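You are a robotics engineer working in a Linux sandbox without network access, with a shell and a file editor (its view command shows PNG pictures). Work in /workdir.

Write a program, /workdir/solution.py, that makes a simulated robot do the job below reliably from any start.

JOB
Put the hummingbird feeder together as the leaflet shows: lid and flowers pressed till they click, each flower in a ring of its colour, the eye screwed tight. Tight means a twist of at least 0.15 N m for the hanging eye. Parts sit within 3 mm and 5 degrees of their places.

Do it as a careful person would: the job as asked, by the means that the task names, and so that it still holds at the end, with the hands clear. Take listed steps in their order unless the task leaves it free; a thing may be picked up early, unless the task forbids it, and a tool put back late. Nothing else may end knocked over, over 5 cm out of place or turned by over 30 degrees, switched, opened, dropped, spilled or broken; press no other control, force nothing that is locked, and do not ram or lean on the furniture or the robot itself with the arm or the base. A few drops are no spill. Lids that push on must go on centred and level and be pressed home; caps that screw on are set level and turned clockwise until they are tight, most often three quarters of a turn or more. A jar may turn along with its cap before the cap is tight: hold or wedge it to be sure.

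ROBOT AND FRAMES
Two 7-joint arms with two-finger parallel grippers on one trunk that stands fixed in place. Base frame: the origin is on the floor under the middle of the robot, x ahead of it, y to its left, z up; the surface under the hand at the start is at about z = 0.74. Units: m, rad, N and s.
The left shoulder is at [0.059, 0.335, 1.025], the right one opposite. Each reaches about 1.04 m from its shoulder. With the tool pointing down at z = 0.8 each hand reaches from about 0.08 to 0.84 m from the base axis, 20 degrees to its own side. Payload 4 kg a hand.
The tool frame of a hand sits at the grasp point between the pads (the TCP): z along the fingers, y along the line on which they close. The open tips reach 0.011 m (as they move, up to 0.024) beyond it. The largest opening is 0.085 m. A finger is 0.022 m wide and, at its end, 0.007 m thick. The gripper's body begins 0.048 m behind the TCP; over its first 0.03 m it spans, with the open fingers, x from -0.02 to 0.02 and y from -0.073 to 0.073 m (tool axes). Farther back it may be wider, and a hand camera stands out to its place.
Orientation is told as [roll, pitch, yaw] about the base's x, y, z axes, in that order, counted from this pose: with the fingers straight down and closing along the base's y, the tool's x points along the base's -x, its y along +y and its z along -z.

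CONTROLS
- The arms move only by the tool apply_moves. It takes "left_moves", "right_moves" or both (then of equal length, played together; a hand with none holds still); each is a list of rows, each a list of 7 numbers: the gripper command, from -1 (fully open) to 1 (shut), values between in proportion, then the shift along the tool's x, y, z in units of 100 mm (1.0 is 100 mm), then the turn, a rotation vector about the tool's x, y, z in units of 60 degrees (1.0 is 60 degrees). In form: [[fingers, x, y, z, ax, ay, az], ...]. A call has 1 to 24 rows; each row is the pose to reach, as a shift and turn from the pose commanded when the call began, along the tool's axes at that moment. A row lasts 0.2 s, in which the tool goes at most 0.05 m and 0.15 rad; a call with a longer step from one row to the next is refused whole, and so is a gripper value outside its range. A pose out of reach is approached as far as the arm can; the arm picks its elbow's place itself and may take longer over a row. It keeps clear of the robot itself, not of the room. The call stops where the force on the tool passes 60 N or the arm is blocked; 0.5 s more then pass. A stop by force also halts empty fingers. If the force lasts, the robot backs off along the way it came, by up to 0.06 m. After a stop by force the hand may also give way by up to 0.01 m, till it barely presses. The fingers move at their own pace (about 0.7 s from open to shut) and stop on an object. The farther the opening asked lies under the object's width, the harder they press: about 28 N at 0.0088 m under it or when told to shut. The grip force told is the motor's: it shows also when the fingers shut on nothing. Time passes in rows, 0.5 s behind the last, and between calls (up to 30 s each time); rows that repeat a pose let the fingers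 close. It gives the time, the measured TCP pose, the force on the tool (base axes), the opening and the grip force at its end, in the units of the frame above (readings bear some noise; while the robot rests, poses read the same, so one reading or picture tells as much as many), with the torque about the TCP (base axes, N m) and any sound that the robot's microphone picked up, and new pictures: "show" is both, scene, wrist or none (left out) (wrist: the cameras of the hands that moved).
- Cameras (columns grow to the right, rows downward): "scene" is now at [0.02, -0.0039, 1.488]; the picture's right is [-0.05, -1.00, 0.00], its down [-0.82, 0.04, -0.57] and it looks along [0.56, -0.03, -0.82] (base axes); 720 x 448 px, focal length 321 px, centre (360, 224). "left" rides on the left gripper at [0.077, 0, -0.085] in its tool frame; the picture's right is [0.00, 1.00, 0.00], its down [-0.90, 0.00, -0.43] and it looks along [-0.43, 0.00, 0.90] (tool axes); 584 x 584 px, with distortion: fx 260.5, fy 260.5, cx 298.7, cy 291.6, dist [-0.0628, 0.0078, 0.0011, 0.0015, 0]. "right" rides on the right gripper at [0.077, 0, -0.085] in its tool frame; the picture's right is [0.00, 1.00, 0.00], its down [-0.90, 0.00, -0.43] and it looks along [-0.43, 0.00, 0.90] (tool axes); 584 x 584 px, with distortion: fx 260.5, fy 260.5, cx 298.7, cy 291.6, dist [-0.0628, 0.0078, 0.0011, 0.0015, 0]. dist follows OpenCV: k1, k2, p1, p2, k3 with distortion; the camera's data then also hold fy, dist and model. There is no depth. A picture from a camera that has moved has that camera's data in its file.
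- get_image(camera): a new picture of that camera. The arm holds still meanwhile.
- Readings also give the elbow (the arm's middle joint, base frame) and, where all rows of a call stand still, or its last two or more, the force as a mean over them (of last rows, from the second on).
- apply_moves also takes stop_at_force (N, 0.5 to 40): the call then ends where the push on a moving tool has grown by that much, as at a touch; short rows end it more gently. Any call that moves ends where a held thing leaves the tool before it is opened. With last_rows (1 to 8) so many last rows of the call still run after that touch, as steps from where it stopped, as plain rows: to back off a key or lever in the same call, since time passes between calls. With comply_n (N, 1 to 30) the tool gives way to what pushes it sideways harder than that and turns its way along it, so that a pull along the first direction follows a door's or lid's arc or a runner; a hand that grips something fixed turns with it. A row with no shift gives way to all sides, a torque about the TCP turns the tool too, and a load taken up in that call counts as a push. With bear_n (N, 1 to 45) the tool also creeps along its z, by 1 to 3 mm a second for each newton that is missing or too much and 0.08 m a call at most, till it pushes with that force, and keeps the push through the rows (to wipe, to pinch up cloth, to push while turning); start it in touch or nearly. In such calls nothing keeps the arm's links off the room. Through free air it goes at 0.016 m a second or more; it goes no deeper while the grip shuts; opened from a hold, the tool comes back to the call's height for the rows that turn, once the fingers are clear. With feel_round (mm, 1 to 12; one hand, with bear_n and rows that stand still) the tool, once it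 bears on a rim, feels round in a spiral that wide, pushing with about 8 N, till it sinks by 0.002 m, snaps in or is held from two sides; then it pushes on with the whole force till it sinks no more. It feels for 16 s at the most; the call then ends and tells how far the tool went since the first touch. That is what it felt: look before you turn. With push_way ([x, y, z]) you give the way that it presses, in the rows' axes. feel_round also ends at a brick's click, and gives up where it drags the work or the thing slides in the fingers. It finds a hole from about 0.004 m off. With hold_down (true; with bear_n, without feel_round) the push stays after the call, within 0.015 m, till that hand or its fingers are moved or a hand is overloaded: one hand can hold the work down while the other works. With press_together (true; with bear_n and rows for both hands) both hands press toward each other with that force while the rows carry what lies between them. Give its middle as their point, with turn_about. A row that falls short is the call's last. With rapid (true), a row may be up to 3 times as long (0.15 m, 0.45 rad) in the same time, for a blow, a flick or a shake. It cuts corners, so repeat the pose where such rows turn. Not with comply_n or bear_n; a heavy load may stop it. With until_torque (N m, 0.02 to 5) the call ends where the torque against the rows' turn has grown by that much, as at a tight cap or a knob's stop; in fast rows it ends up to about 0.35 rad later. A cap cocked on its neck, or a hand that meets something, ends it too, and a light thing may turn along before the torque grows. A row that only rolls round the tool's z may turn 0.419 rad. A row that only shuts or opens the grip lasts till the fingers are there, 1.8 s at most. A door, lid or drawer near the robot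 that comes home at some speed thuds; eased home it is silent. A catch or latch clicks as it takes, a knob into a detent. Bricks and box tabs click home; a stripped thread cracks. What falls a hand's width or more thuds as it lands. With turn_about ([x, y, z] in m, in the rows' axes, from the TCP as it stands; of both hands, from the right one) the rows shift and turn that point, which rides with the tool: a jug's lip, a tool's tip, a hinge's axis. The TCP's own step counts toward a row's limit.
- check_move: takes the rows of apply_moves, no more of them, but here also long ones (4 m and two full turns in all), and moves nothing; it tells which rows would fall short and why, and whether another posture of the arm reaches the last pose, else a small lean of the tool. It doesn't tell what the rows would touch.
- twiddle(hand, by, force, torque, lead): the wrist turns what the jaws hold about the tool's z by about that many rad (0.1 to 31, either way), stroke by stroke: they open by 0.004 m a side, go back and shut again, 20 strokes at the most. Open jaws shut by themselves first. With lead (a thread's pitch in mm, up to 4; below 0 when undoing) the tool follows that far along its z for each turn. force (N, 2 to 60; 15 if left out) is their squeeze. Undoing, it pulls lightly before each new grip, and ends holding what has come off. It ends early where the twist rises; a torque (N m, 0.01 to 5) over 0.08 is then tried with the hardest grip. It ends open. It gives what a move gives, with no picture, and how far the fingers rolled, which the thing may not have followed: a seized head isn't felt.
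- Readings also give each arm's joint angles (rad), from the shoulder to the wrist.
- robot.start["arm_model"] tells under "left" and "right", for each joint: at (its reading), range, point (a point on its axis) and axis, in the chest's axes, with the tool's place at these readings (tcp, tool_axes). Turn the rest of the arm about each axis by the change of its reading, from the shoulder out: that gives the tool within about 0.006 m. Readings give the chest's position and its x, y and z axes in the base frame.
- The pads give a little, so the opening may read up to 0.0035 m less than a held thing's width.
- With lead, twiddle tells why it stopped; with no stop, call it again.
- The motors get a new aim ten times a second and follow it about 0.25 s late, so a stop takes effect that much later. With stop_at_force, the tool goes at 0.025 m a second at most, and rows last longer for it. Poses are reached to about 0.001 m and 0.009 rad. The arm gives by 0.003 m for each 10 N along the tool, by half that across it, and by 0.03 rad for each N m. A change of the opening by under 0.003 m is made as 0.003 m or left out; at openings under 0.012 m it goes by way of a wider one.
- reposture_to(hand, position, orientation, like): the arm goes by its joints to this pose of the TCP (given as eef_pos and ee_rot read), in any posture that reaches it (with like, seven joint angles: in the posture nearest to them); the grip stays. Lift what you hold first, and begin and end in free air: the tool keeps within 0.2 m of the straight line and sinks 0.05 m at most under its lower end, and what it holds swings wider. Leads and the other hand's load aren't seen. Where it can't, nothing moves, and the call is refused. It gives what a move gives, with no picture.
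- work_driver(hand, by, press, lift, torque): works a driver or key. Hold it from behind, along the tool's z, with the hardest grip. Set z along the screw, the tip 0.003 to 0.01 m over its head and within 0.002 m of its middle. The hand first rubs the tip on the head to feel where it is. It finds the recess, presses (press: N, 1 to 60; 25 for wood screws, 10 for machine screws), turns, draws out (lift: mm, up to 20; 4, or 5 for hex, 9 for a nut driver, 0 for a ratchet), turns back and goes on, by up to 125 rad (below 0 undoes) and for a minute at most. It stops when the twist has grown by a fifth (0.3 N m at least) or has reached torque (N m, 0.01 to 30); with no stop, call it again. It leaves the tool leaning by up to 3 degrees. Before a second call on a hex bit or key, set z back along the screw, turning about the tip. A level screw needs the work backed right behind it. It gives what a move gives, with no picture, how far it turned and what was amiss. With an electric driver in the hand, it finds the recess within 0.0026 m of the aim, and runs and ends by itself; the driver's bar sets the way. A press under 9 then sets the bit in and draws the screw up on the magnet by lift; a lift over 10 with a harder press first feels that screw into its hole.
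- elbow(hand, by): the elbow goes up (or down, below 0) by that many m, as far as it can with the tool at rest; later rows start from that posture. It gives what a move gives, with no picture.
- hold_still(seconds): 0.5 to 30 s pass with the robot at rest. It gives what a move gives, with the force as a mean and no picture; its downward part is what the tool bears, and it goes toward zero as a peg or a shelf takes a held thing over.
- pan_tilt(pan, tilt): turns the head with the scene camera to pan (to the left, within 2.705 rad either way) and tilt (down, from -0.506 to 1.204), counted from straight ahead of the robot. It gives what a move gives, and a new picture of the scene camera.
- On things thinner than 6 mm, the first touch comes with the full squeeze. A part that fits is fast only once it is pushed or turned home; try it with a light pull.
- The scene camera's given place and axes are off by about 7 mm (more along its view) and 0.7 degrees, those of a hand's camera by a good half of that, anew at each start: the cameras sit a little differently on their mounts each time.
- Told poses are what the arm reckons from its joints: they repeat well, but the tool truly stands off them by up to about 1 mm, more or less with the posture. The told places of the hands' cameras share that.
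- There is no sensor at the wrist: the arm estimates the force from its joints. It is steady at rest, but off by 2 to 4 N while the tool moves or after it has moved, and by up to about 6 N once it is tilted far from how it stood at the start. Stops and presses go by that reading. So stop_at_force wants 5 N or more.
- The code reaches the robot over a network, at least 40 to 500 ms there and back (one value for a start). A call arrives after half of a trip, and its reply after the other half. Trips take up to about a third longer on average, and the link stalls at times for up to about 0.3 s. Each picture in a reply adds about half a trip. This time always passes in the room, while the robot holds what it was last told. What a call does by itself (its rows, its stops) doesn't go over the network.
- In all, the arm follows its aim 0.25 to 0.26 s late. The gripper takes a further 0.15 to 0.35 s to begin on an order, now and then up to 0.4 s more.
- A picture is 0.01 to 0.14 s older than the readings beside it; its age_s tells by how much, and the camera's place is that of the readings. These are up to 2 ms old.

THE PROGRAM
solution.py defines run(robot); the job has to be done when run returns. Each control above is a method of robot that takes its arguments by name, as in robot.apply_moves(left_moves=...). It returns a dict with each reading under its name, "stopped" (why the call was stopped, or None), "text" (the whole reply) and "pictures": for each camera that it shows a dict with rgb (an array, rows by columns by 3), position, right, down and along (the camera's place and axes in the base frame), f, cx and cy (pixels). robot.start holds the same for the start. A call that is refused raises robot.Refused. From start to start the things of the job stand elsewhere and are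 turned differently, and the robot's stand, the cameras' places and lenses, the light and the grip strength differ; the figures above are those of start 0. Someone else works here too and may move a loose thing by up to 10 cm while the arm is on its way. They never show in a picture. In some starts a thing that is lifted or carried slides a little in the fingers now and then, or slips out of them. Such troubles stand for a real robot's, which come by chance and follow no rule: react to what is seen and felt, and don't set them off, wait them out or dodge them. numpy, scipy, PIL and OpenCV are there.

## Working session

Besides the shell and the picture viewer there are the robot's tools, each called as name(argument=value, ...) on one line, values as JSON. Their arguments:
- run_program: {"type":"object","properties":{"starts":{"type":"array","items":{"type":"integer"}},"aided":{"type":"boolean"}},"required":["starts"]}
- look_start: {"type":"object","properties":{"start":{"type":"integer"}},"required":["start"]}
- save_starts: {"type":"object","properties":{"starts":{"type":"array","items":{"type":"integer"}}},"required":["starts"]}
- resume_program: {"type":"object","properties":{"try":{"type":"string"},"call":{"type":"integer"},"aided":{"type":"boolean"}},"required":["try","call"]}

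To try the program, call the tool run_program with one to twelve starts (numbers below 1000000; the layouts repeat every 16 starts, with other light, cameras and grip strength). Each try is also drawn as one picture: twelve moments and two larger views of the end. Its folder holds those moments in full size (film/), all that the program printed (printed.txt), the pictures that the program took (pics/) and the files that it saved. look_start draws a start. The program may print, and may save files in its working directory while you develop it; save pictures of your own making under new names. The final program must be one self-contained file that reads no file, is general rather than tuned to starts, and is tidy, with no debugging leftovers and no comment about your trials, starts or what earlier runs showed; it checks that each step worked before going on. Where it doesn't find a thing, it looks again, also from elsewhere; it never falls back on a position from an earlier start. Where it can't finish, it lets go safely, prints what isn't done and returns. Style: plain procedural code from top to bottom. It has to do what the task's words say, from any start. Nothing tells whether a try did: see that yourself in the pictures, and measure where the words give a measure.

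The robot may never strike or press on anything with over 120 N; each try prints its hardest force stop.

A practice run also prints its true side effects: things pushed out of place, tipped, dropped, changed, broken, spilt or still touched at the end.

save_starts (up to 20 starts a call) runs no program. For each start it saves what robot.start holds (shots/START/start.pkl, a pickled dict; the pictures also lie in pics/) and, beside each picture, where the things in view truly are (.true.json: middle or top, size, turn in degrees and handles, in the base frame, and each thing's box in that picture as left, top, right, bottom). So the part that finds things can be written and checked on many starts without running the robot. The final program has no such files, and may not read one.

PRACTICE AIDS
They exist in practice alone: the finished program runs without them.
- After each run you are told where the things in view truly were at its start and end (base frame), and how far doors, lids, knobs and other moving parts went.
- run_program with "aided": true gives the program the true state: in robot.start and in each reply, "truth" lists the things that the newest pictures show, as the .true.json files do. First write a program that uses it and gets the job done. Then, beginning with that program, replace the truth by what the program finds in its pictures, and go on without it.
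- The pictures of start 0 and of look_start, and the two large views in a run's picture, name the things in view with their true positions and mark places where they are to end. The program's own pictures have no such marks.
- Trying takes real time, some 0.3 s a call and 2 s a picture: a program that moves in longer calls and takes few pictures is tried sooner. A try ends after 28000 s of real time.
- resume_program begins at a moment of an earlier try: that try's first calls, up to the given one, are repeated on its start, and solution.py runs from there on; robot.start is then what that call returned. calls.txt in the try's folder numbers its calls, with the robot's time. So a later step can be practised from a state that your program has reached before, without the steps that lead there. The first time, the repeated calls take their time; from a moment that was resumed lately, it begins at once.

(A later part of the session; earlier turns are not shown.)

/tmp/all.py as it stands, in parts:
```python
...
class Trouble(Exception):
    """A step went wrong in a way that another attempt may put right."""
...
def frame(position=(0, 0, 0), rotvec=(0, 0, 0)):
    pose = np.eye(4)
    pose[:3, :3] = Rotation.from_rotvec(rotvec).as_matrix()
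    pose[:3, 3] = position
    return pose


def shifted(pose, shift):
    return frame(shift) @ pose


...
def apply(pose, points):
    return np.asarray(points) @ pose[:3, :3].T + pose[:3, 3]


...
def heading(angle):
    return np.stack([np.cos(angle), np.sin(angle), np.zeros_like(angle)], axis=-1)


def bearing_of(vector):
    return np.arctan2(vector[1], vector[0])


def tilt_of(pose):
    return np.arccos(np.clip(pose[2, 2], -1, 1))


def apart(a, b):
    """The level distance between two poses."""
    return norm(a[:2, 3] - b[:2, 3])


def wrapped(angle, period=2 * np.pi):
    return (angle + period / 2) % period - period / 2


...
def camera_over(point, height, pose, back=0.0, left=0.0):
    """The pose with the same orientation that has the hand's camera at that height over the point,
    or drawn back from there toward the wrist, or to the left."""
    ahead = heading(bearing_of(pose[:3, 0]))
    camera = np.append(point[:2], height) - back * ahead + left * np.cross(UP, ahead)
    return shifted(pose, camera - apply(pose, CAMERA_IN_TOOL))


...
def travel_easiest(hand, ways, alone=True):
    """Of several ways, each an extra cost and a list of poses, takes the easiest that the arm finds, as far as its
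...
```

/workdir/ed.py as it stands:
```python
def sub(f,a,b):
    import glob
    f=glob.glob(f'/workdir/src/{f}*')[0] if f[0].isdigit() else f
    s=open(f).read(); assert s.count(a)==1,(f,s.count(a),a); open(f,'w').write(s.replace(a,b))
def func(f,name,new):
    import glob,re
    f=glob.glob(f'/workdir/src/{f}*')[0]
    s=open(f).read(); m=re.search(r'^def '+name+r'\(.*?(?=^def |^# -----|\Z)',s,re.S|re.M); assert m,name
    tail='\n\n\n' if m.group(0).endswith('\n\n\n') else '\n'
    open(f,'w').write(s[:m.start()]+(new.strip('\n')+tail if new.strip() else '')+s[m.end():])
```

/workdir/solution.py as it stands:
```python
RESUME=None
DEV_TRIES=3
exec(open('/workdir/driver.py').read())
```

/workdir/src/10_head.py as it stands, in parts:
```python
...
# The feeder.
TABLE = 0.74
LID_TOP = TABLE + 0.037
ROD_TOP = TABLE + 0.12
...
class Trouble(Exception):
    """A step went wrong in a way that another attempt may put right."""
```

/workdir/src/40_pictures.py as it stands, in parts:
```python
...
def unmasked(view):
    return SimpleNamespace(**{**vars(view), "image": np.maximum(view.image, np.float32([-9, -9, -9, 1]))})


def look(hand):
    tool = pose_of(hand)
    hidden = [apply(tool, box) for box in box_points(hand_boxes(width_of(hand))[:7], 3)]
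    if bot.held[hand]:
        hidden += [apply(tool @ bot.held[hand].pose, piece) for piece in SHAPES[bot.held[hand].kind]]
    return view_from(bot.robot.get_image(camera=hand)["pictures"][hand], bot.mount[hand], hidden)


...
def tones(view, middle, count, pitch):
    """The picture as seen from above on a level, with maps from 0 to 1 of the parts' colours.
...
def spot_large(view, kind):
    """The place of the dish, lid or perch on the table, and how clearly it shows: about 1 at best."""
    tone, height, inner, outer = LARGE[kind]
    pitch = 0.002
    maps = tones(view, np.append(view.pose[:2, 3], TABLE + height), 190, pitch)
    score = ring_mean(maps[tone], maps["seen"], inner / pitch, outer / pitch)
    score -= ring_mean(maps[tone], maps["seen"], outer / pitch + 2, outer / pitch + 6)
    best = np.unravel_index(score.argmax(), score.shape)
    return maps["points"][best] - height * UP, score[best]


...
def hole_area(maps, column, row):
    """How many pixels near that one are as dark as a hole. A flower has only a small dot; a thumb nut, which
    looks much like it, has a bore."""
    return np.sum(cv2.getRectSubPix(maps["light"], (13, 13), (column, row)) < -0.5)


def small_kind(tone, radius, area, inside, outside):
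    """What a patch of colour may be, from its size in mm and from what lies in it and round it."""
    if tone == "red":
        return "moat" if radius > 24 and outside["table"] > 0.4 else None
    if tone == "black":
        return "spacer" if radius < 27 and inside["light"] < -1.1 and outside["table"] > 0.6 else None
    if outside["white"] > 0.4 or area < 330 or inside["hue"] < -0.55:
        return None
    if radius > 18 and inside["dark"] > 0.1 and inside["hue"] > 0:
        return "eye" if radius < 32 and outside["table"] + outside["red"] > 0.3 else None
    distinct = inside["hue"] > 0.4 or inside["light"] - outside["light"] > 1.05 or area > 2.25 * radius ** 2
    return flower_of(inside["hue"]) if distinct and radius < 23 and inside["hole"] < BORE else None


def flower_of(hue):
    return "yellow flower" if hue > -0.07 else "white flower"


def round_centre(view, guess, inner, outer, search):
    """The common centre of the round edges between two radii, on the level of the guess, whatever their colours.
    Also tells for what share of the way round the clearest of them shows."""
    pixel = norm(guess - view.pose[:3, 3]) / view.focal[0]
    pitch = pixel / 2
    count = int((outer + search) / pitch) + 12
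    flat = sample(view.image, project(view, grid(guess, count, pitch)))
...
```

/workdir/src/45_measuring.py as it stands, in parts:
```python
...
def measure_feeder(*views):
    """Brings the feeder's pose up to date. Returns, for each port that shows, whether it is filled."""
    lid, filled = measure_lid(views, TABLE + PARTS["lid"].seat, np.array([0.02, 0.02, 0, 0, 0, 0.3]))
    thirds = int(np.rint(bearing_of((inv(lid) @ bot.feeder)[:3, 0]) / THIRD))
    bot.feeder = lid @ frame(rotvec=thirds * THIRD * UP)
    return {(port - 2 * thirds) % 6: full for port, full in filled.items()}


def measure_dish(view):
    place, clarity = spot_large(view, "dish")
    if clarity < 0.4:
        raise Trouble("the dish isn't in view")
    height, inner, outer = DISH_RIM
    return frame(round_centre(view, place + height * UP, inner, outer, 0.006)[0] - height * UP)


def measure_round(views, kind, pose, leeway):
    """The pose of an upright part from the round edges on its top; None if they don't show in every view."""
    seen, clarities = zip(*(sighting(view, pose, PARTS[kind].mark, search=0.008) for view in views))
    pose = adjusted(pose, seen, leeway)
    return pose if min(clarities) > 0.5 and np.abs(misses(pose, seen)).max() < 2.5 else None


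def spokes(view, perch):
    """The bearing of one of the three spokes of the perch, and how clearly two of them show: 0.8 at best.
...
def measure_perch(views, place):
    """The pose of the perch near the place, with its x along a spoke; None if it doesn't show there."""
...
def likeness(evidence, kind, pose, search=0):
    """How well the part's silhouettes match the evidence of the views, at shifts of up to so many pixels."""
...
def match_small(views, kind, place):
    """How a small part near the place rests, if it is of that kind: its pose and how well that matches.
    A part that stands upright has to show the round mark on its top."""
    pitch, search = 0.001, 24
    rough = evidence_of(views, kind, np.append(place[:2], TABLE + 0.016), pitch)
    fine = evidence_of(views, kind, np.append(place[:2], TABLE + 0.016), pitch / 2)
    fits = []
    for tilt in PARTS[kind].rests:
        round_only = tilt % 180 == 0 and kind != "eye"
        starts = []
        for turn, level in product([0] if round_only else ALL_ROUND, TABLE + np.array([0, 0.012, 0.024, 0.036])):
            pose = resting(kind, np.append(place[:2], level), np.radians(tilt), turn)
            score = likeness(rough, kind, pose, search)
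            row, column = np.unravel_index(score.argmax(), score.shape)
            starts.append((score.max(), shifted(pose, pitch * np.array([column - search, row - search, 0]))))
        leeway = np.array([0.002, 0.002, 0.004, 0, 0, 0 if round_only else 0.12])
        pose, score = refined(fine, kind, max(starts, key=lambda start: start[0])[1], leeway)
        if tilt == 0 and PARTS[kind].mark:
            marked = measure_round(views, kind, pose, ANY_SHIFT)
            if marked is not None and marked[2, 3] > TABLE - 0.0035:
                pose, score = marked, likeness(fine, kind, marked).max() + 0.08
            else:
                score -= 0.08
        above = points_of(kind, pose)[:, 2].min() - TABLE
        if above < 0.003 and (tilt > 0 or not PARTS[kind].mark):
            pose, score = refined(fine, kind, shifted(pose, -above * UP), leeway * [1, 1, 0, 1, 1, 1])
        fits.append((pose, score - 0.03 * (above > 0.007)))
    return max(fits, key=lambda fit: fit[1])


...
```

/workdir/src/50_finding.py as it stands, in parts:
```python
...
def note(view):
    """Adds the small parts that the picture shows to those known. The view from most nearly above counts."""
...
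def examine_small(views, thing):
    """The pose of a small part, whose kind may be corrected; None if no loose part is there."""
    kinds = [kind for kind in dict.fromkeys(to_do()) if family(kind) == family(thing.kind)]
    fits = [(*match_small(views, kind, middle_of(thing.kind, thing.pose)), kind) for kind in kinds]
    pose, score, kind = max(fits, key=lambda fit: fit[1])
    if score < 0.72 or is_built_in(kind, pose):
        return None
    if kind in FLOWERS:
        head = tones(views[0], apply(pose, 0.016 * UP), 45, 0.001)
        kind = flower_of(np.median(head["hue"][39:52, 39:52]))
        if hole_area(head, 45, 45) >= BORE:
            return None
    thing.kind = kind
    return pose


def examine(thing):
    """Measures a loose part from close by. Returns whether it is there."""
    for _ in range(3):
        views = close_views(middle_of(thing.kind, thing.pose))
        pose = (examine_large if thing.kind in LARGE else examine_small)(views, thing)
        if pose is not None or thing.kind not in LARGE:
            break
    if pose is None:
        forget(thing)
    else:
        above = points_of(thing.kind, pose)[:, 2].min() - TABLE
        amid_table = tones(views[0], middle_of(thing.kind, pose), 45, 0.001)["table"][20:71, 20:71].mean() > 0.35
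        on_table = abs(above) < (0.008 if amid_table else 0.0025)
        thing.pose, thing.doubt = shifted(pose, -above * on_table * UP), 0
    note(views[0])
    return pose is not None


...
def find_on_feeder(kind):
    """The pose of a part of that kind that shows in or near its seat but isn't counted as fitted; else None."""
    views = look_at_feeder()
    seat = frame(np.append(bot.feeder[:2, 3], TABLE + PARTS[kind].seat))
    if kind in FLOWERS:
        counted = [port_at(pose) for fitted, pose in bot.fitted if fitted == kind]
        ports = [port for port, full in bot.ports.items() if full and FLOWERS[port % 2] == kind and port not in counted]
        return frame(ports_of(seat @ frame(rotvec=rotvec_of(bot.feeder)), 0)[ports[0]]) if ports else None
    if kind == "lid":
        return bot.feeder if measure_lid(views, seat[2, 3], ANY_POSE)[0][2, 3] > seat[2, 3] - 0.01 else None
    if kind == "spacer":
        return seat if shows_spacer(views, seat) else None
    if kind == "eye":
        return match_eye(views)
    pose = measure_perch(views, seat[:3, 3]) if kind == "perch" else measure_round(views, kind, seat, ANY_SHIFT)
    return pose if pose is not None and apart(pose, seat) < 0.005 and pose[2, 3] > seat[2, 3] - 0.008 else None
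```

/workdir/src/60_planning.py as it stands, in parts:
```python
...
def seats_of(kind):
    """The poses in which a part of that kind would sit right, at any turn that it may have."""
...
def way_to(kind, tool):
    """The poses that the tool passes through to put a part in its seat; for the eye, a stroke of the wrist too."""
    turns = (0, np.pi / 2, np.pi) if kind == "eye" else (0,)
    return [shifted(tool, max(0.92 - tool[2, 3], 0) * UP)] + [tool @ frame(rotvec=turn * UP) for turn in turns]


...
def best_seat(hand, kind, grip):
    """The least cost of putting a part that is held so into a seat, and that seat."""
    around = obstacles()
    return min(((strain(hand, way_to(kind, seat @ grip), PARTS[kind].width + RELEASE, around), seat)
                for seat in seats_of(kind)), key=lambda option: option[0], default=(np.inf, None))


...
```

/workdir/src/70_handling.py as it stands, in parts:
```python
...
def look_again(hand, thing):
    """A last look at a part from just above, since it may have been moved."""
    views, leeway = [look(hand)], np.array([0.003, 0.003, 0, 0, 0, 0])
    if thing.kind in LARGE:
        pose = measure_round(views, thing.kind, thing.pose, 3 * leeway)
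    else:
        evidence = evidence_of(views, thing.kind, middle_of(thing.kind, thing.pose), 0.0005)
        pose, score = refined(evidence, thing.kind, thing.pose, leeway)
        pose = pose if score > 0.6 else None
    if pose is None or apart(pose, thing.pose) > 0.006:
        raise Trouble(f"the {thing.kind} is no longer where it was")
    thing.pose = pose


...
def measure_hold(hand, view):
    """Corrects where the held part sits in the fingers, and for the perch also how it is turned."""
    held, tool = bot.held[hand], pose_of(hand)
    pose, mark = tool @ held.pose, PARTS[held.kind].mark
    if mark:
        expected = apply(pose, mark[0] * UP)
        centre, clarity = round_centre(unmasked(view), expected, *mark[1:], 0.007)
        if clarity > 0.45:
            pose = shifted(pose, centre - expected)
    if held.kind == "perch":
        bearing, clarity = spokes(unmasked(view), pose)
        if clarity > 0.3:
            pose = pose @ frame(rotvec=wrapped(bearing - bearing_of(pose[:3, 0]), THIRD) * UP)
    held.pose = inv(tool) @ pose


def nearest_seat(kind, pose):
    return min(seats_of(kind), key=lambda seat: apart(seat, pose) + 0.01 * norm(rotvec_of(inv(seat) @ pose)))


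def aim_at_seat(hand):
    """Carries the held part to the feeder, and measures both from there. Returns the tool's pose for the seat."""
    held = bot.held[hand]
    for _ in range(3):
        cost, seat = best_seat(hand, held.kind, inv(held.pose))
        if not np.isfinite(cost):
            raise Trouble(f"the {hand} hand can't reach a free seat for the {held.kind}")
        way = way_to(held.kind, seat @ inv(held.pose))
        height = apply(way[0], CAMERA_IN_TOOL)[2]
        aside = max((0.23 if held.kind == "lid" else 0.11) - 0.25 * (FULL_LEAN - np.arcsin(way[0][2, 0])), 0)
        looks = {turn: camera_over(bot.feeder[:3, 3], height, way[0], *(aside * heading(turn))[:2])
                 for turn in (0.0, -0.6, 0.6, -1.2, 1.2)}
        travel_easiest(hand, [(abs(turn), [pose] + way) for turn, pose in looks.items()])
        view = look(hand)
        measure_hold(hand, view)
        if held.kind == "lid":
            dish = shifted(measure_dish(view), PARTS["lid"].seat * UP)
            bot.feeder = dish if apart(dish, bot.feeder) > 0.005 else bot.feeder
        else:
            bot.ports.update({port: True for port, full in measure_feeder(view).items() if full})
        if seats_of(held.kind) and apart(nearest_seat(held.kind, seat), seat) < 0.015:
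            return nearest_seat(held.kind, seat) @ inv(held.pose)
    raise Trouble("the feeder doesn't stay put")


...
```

```bash
cd /workdir && cp -r src src_033 && python - <<'E'
from ed import *
# flower colour
func('40','flower_of','''
def flower_of(hue):
    return "yellow flower" if hue > 0.08 else "white flower"


def flower_shown(views, pose):
    """Which of the two kinds the flower in that pose is."""
    return flower_of(np.mean([np.median(tones(view, apply(pose, 0.016 * UP), 45, 0.001)["hue"][39:52, 39:52])
                              for view in views]))
''')
sub('50','''        head = tones(views[0], apply(pose, 0.016 * UP), 45, 0.001)
        kind = flower_of(np.median(head["hue"][39:52, 39:52]))
        if hole_area(head, 45, 45) >= BORE:
            return None
''','''        kind = flower_shown(views, pose)
        if hole_area(tones(views[0], apply(pose, 0.016 * UP), 45, 0.001), 45, 45) >= BORE:
            return None
''')
sub('70','''    if held.kind == "perch":
        bearing, clarity = spokes(unmasked(view), pose)
        if clarity > 0.3:
            pose = pose @ frame(rotvec=wrapped(bearing - bearing_of(pose[:3, 0]), THIRD) * UP)
    held.pose = inv(tool) @ pose
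''','''    if held.kind == "perch":
        bearing, clarity = spokes(unmasked(view), pose)
        if clarity > 0.3:
            pose = pose @ frame(rotvec=wrapped(bearing - bearing_of(pose[:3, 0]), THIRD) * UP)
    held.pose = inv(tool) @ pose
    if held.kind in FLOWERS and flower_shown([unmasked(view)], pose) != held.kind:
        raise Trouble(f"what the {hand} hand holds isn't a {held.kind}")
''')
# marks
sub('45','pose, score = marked, likeness(fine, kind, marked).max() + 0.08','pose, score = marked, max(likeness(fine, kind, marked).max() + 0.08, 0.76)')
sub('70','''    if thing.kind in LARGE:
        pose = measure_round(views, thing.kind, thing.pose, 3 * leeway)''','''    if thing.kind not in FLOWERS and PARTS[thing.kind].mark and tilt_of(thing.pose) < 0.5:
        pose = measure_round(views, thing.kind, thing.pose, 3 * leeway)''')
sub('50','''    pose = measure_perch(views, seat[:3, 3]) if kind == "perch" else measure_round(views, kind, seat, ANY_SHIFT)
''','''    pose = measure_perch(views[:1], seat[:3, 3]) if kind == "perch" else measure_round(views, kind, seat, ANY_SHIFT)
''')
sub('50','''            note(views[0])
            return views
''','''            if bot.fitted:
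                note(views[0])
            return views
''')
sub('40','''    best = np.unravel_index(score.argmax(), score.shape)
    return maps["points"][best] - height * UP, score[best]''','''    best = np.unravel_index((score * (maps["points"][..., 0] > TABLE_EDGE)).argmax(), score.shape)
    return maps["points"][best] - height * UP, score[best]''')
sub('10','TABLE = 0.74\n','TABLE, TABLE_EDGE = 0.74, 0.2\n')
func('70','aim_at_seat','''
def aim_at_seat(hand):
    """Carries the held part to the feeder, and measures both from there. Returns the tool's pose for the seat."""
    held = bot.held[hand]
    for side in (0, 0.9, -0.9, 0):
        cost, seat = best_seat(hand, held.kind, inv(held.pose))
        if not np.isfinite(cost):
            raise Trouble(f"the {hand} hand can't reach a free seat for the {held.kind}")
        way = way_to(held.kind, seat @ inv(held.pose))
        height = apply(way[0], CAMERA_IN_TOOL)[2]
        aside = max((0.23 if held.kind == "lid" else 0.11) - 0.25 * (FULL_LEAN - np.arcsin(way[0][2, 0])), 0)
        looks = {turn: camera_over(bot.feeder[:3, 3], height, way[0], *(aside * heading(side + turn))[:2])
                 for turn in (0.0, -0.6, 0.6, -1.2, 1.2)}
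        travel_easiest(hand, [(abs(turn), [pose] + way) for turn, pose in looks.items()])
        view = look(hand)
        measure_hold(hand, view)
        if tried(follow_feeder, view) and seats_of(held.kind) and apart(nearest_seat(held.kind, seat), seat) < 0.015:
            return nearest_seat(held.kind, seat) @ inv(held.pose)
    raise Trouble("the feeder can't be measured")
''')
sub('70','''def aim_at_seat(hand):''','''def follow_feeder(view):
    """Brings the feeder's pose up to date from a picture that may show only a part of it."""
    if bot.fitted:
        bot.ports.update({port: True for port, full in measure_feeder(view).items() if full})
    else:
        lid = shifted(measure_dish(view), PARTS["lid"].seat * UP)
        bot.feeder = lid if apart(lid, bot.feeder) > 0.005 else bot.feeder


def aim_at_seat(hand):''')
func('80','tried','')
sub('10','''    """A step went wrong in a way that another attempt may put right."""
''','''    """A step went wrong in a way that another attempt may put right."""


def tried(action, *arguments):
    """Does the action, and tells what went wrong if something did. Returns whether it worked."""
    try:
        action(*arguments)
    except (Trouble, bot.robot.Refused) as trouble:
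        print(f"Trouble: {trouble}.")
        return False
    return True
''')
E
cat t_onfeeder.py; cat t_match.py | head -40
```

```text
import sys
exec(open('dev.py').read()); exec(source())
G=globals()
for run in eval(sys.argv[1]):
  L=load(run)
  for i,e in enumerate(L[:-1]):
    if e['tag'].startswith('confirm') and L[i+1]['tag']==e['tag'] and L[i+1]['n']==e['n']+2 and 'yellow' not in e['tag']:
        views=[mkview(G,x['pic'],x['r'],x['h'],x['mount']) for x in (L[i+1],e)]
        bot.feeder=e['feeder']; bot.fitted=[]; bot.things=[]
        try: bot.ports=measure_feeder(views[0])
        except Trouble as t: print(run,i,t); continue
        look_at_feeder=lambda:views
        seat=frame(np.append(bot.feeder[:2,3],TABLE+PARTS['perch'].seat))
        out=[k for k in ('lid','perch','spacer','moat','eye') if find_on_feeder(k) is not None]
        print(run,i,e['tag'],out,''.join(str(int(bot.ports.get(p,2))) for p in range(6)),'spokes %.2f'%spokes(views[0],seat)[1])
import sys
exec(open('dev.py').read()); exec(source())
G=globals()
L=load(sys.argv[1])
for i,e in enumerate(L[:-1]):
    if e['tag'].startswith(('examine','confirm')) and L[i+1]['tag']==e['tag'] and L[i+1]['n']==e['n']+2:
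        V=[mkview(G,x['pic'],x['r'],x['h'],x['mount']) for x in (L[i+1],e)]
        for t in L[i+1]['truth']:
            k=NAMES.get(t['name']); c=np.array(t['centre'])
            if k and k not in LARGE and norm((c-V[0].pose[:3,3])[:2])<float(sys.argv[2]) and c[2]<0.77:
                s=f"{i} {k:14s} t{t['tilt']:3d} off {norm((c-V[0].pose[:3,3])[:2]):.2f}"
                for kk in [x for x in PARTS if family(x)==family(k)]:
                    p,sc=match_small(V,kk,c+[.005,-.004,0])
                    m=apply(p,np.array([0,0,np.vstack(SHAPES[kk])[:,2].max()/2]))
                    s+=f" | {kk[:5]} {sc:.3f} t{np.degrees(tilt_of(p)):.0f} {((m-c)*1000).round(1)}"
                print(s)
```

```bash
cd /workdir && python t_onfeeder.py "['033_start3','033_start15','033_start13','033_start7']" 2>&1 | tail -50; python t_match.py 033_start13 0.03 | grep spacer
```

```text
033_start3 20 confirm lid ['lid'] 000000 spokes 0.02
033_start3 62 confirm white flower ['lid'] 101011 spokes 0.04
033_start3 68 confirm white flower ['lid'] 101111 spokes 0.03
033_start3 74 confirm white flower ['lid'] 111111 spokes 0.04
033_start3 80 confirm perch ['lid', 'perch'] 111111 spokes 0.80
033_start3 88 confirm perch ['lid', 'perch', 'eye'] 111111 spokes 0.80
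033_start3 90 confirm perch ['lid', 'perch'] 111111 spokes 0.80
033_start3 99 confirm perch ['lid', 'perch', 'eye'] 111111 spokes 0.80
033_start3 101 confirm perch ['lid', 'perch'] 111111 spokes 0.80
033_start15 20 confirm lid ['lid'] 000000 spokes 0.05
033_start15 52 confirm white flower ['lid'] 111010 spokes 0.06
033_start15 58 confirm white flower ['lid'] 111110 spokes 0.04
033_start15 88 confirm white flower ['lid'] 111110 spokes 0.06
033_start15 94 confirm white flower ['lid'] 111111 spokes 0.05
033_start15 100 confirm perch ['lid', 'perch'] 111111 spokes 0.80
033_start15 108 confirm perch ['lid', 'perch'] 111111 spokes 0.80
033_start15 112 confirm perch ['lid', 'perch'] 111111 spokes 0.80
033_start15 118 confirm spacer ['lid', 'perch', 'spacer'] 111111 spokes 0.80
033_start15 124 confirm moat ['lid', 'moat'] 111111 spokes 0.80
033_start15 130 confirm eye ['lid', 'perch', 'moat', 'eye'] 111111 spokes 0.80
033_start13 20 confirm lid ['lid'] 000000 spokes 0.05
033_start13 52 confirm white flower ['lid', 'eye'] 101110 spokes 0.10
033_start13 58 confirm white flower ['lid', 'eye'] 101111 spokes 0.07
033_start13 64 confirm white flower ['lid', 'eye'] 111111 spokes 0.11
033_start13 76 confirm perch ['lid', 'eye'] 111111 spokes 0.12
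033_start13 82 confirm perch ['lid', 'perch'] 111111 spokes 0.80
033_start13 110 confirm spacer ['lid', 'perch', 'eye'] 111111 spokes 0.80
033_start13 112 confirm spacer ['lid', 'perch', 'eye'] 111111 spokes 0.80
033_start13 138 confirm spacer ['lid', 'perch', 'eye'] 111111 spokes 0.80
033_start13 140 confirm spacer ['lid', 'perch', 'eye'] 111111 spokes 0.80
033_start7 20 confirm lid ['lid'] 000000 spokes 0.04
033_start7 58 confirm white flower ['lid'] 101110 spokes 0.09
033_start7 64 confirm white flower ['lid'] 111110 spokes 0.08
033_start7 70 confirm white flower ['lid'] 111111 spokes 0.12
033_start7 76 confirm perch ['lid', 'perch'] 111111 spokes 0.80
033_start7 84 confirm spacer ['lid', 'perch', 'spacer'] 111111 spokes 0.80
033_start7 90 confirm moat ['lid', 'moat'] 111111 spokes 0.75
033_start7 96 confirm eye ['lid', 'perch', 'moat', 'eye'] 111111 spokes 0.80
84 spacer         t  0 off 0.01 | space 0.760 t0 [ 1.9 -1.   0.9]
114 spacer         t  0 off 0.01 | space 0.760 t0 [ 1.9 -1.1  0.9]
142 spacer         t  0 off 0.00 | space 0.760 t0 [ 1.8 -1.1  1.6]
```

```bash
cd /workdir && cat src/*.py > solution.py && python -c "import solution" && awk 'length>120' solution.py | head
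```

```text
(no output)
```

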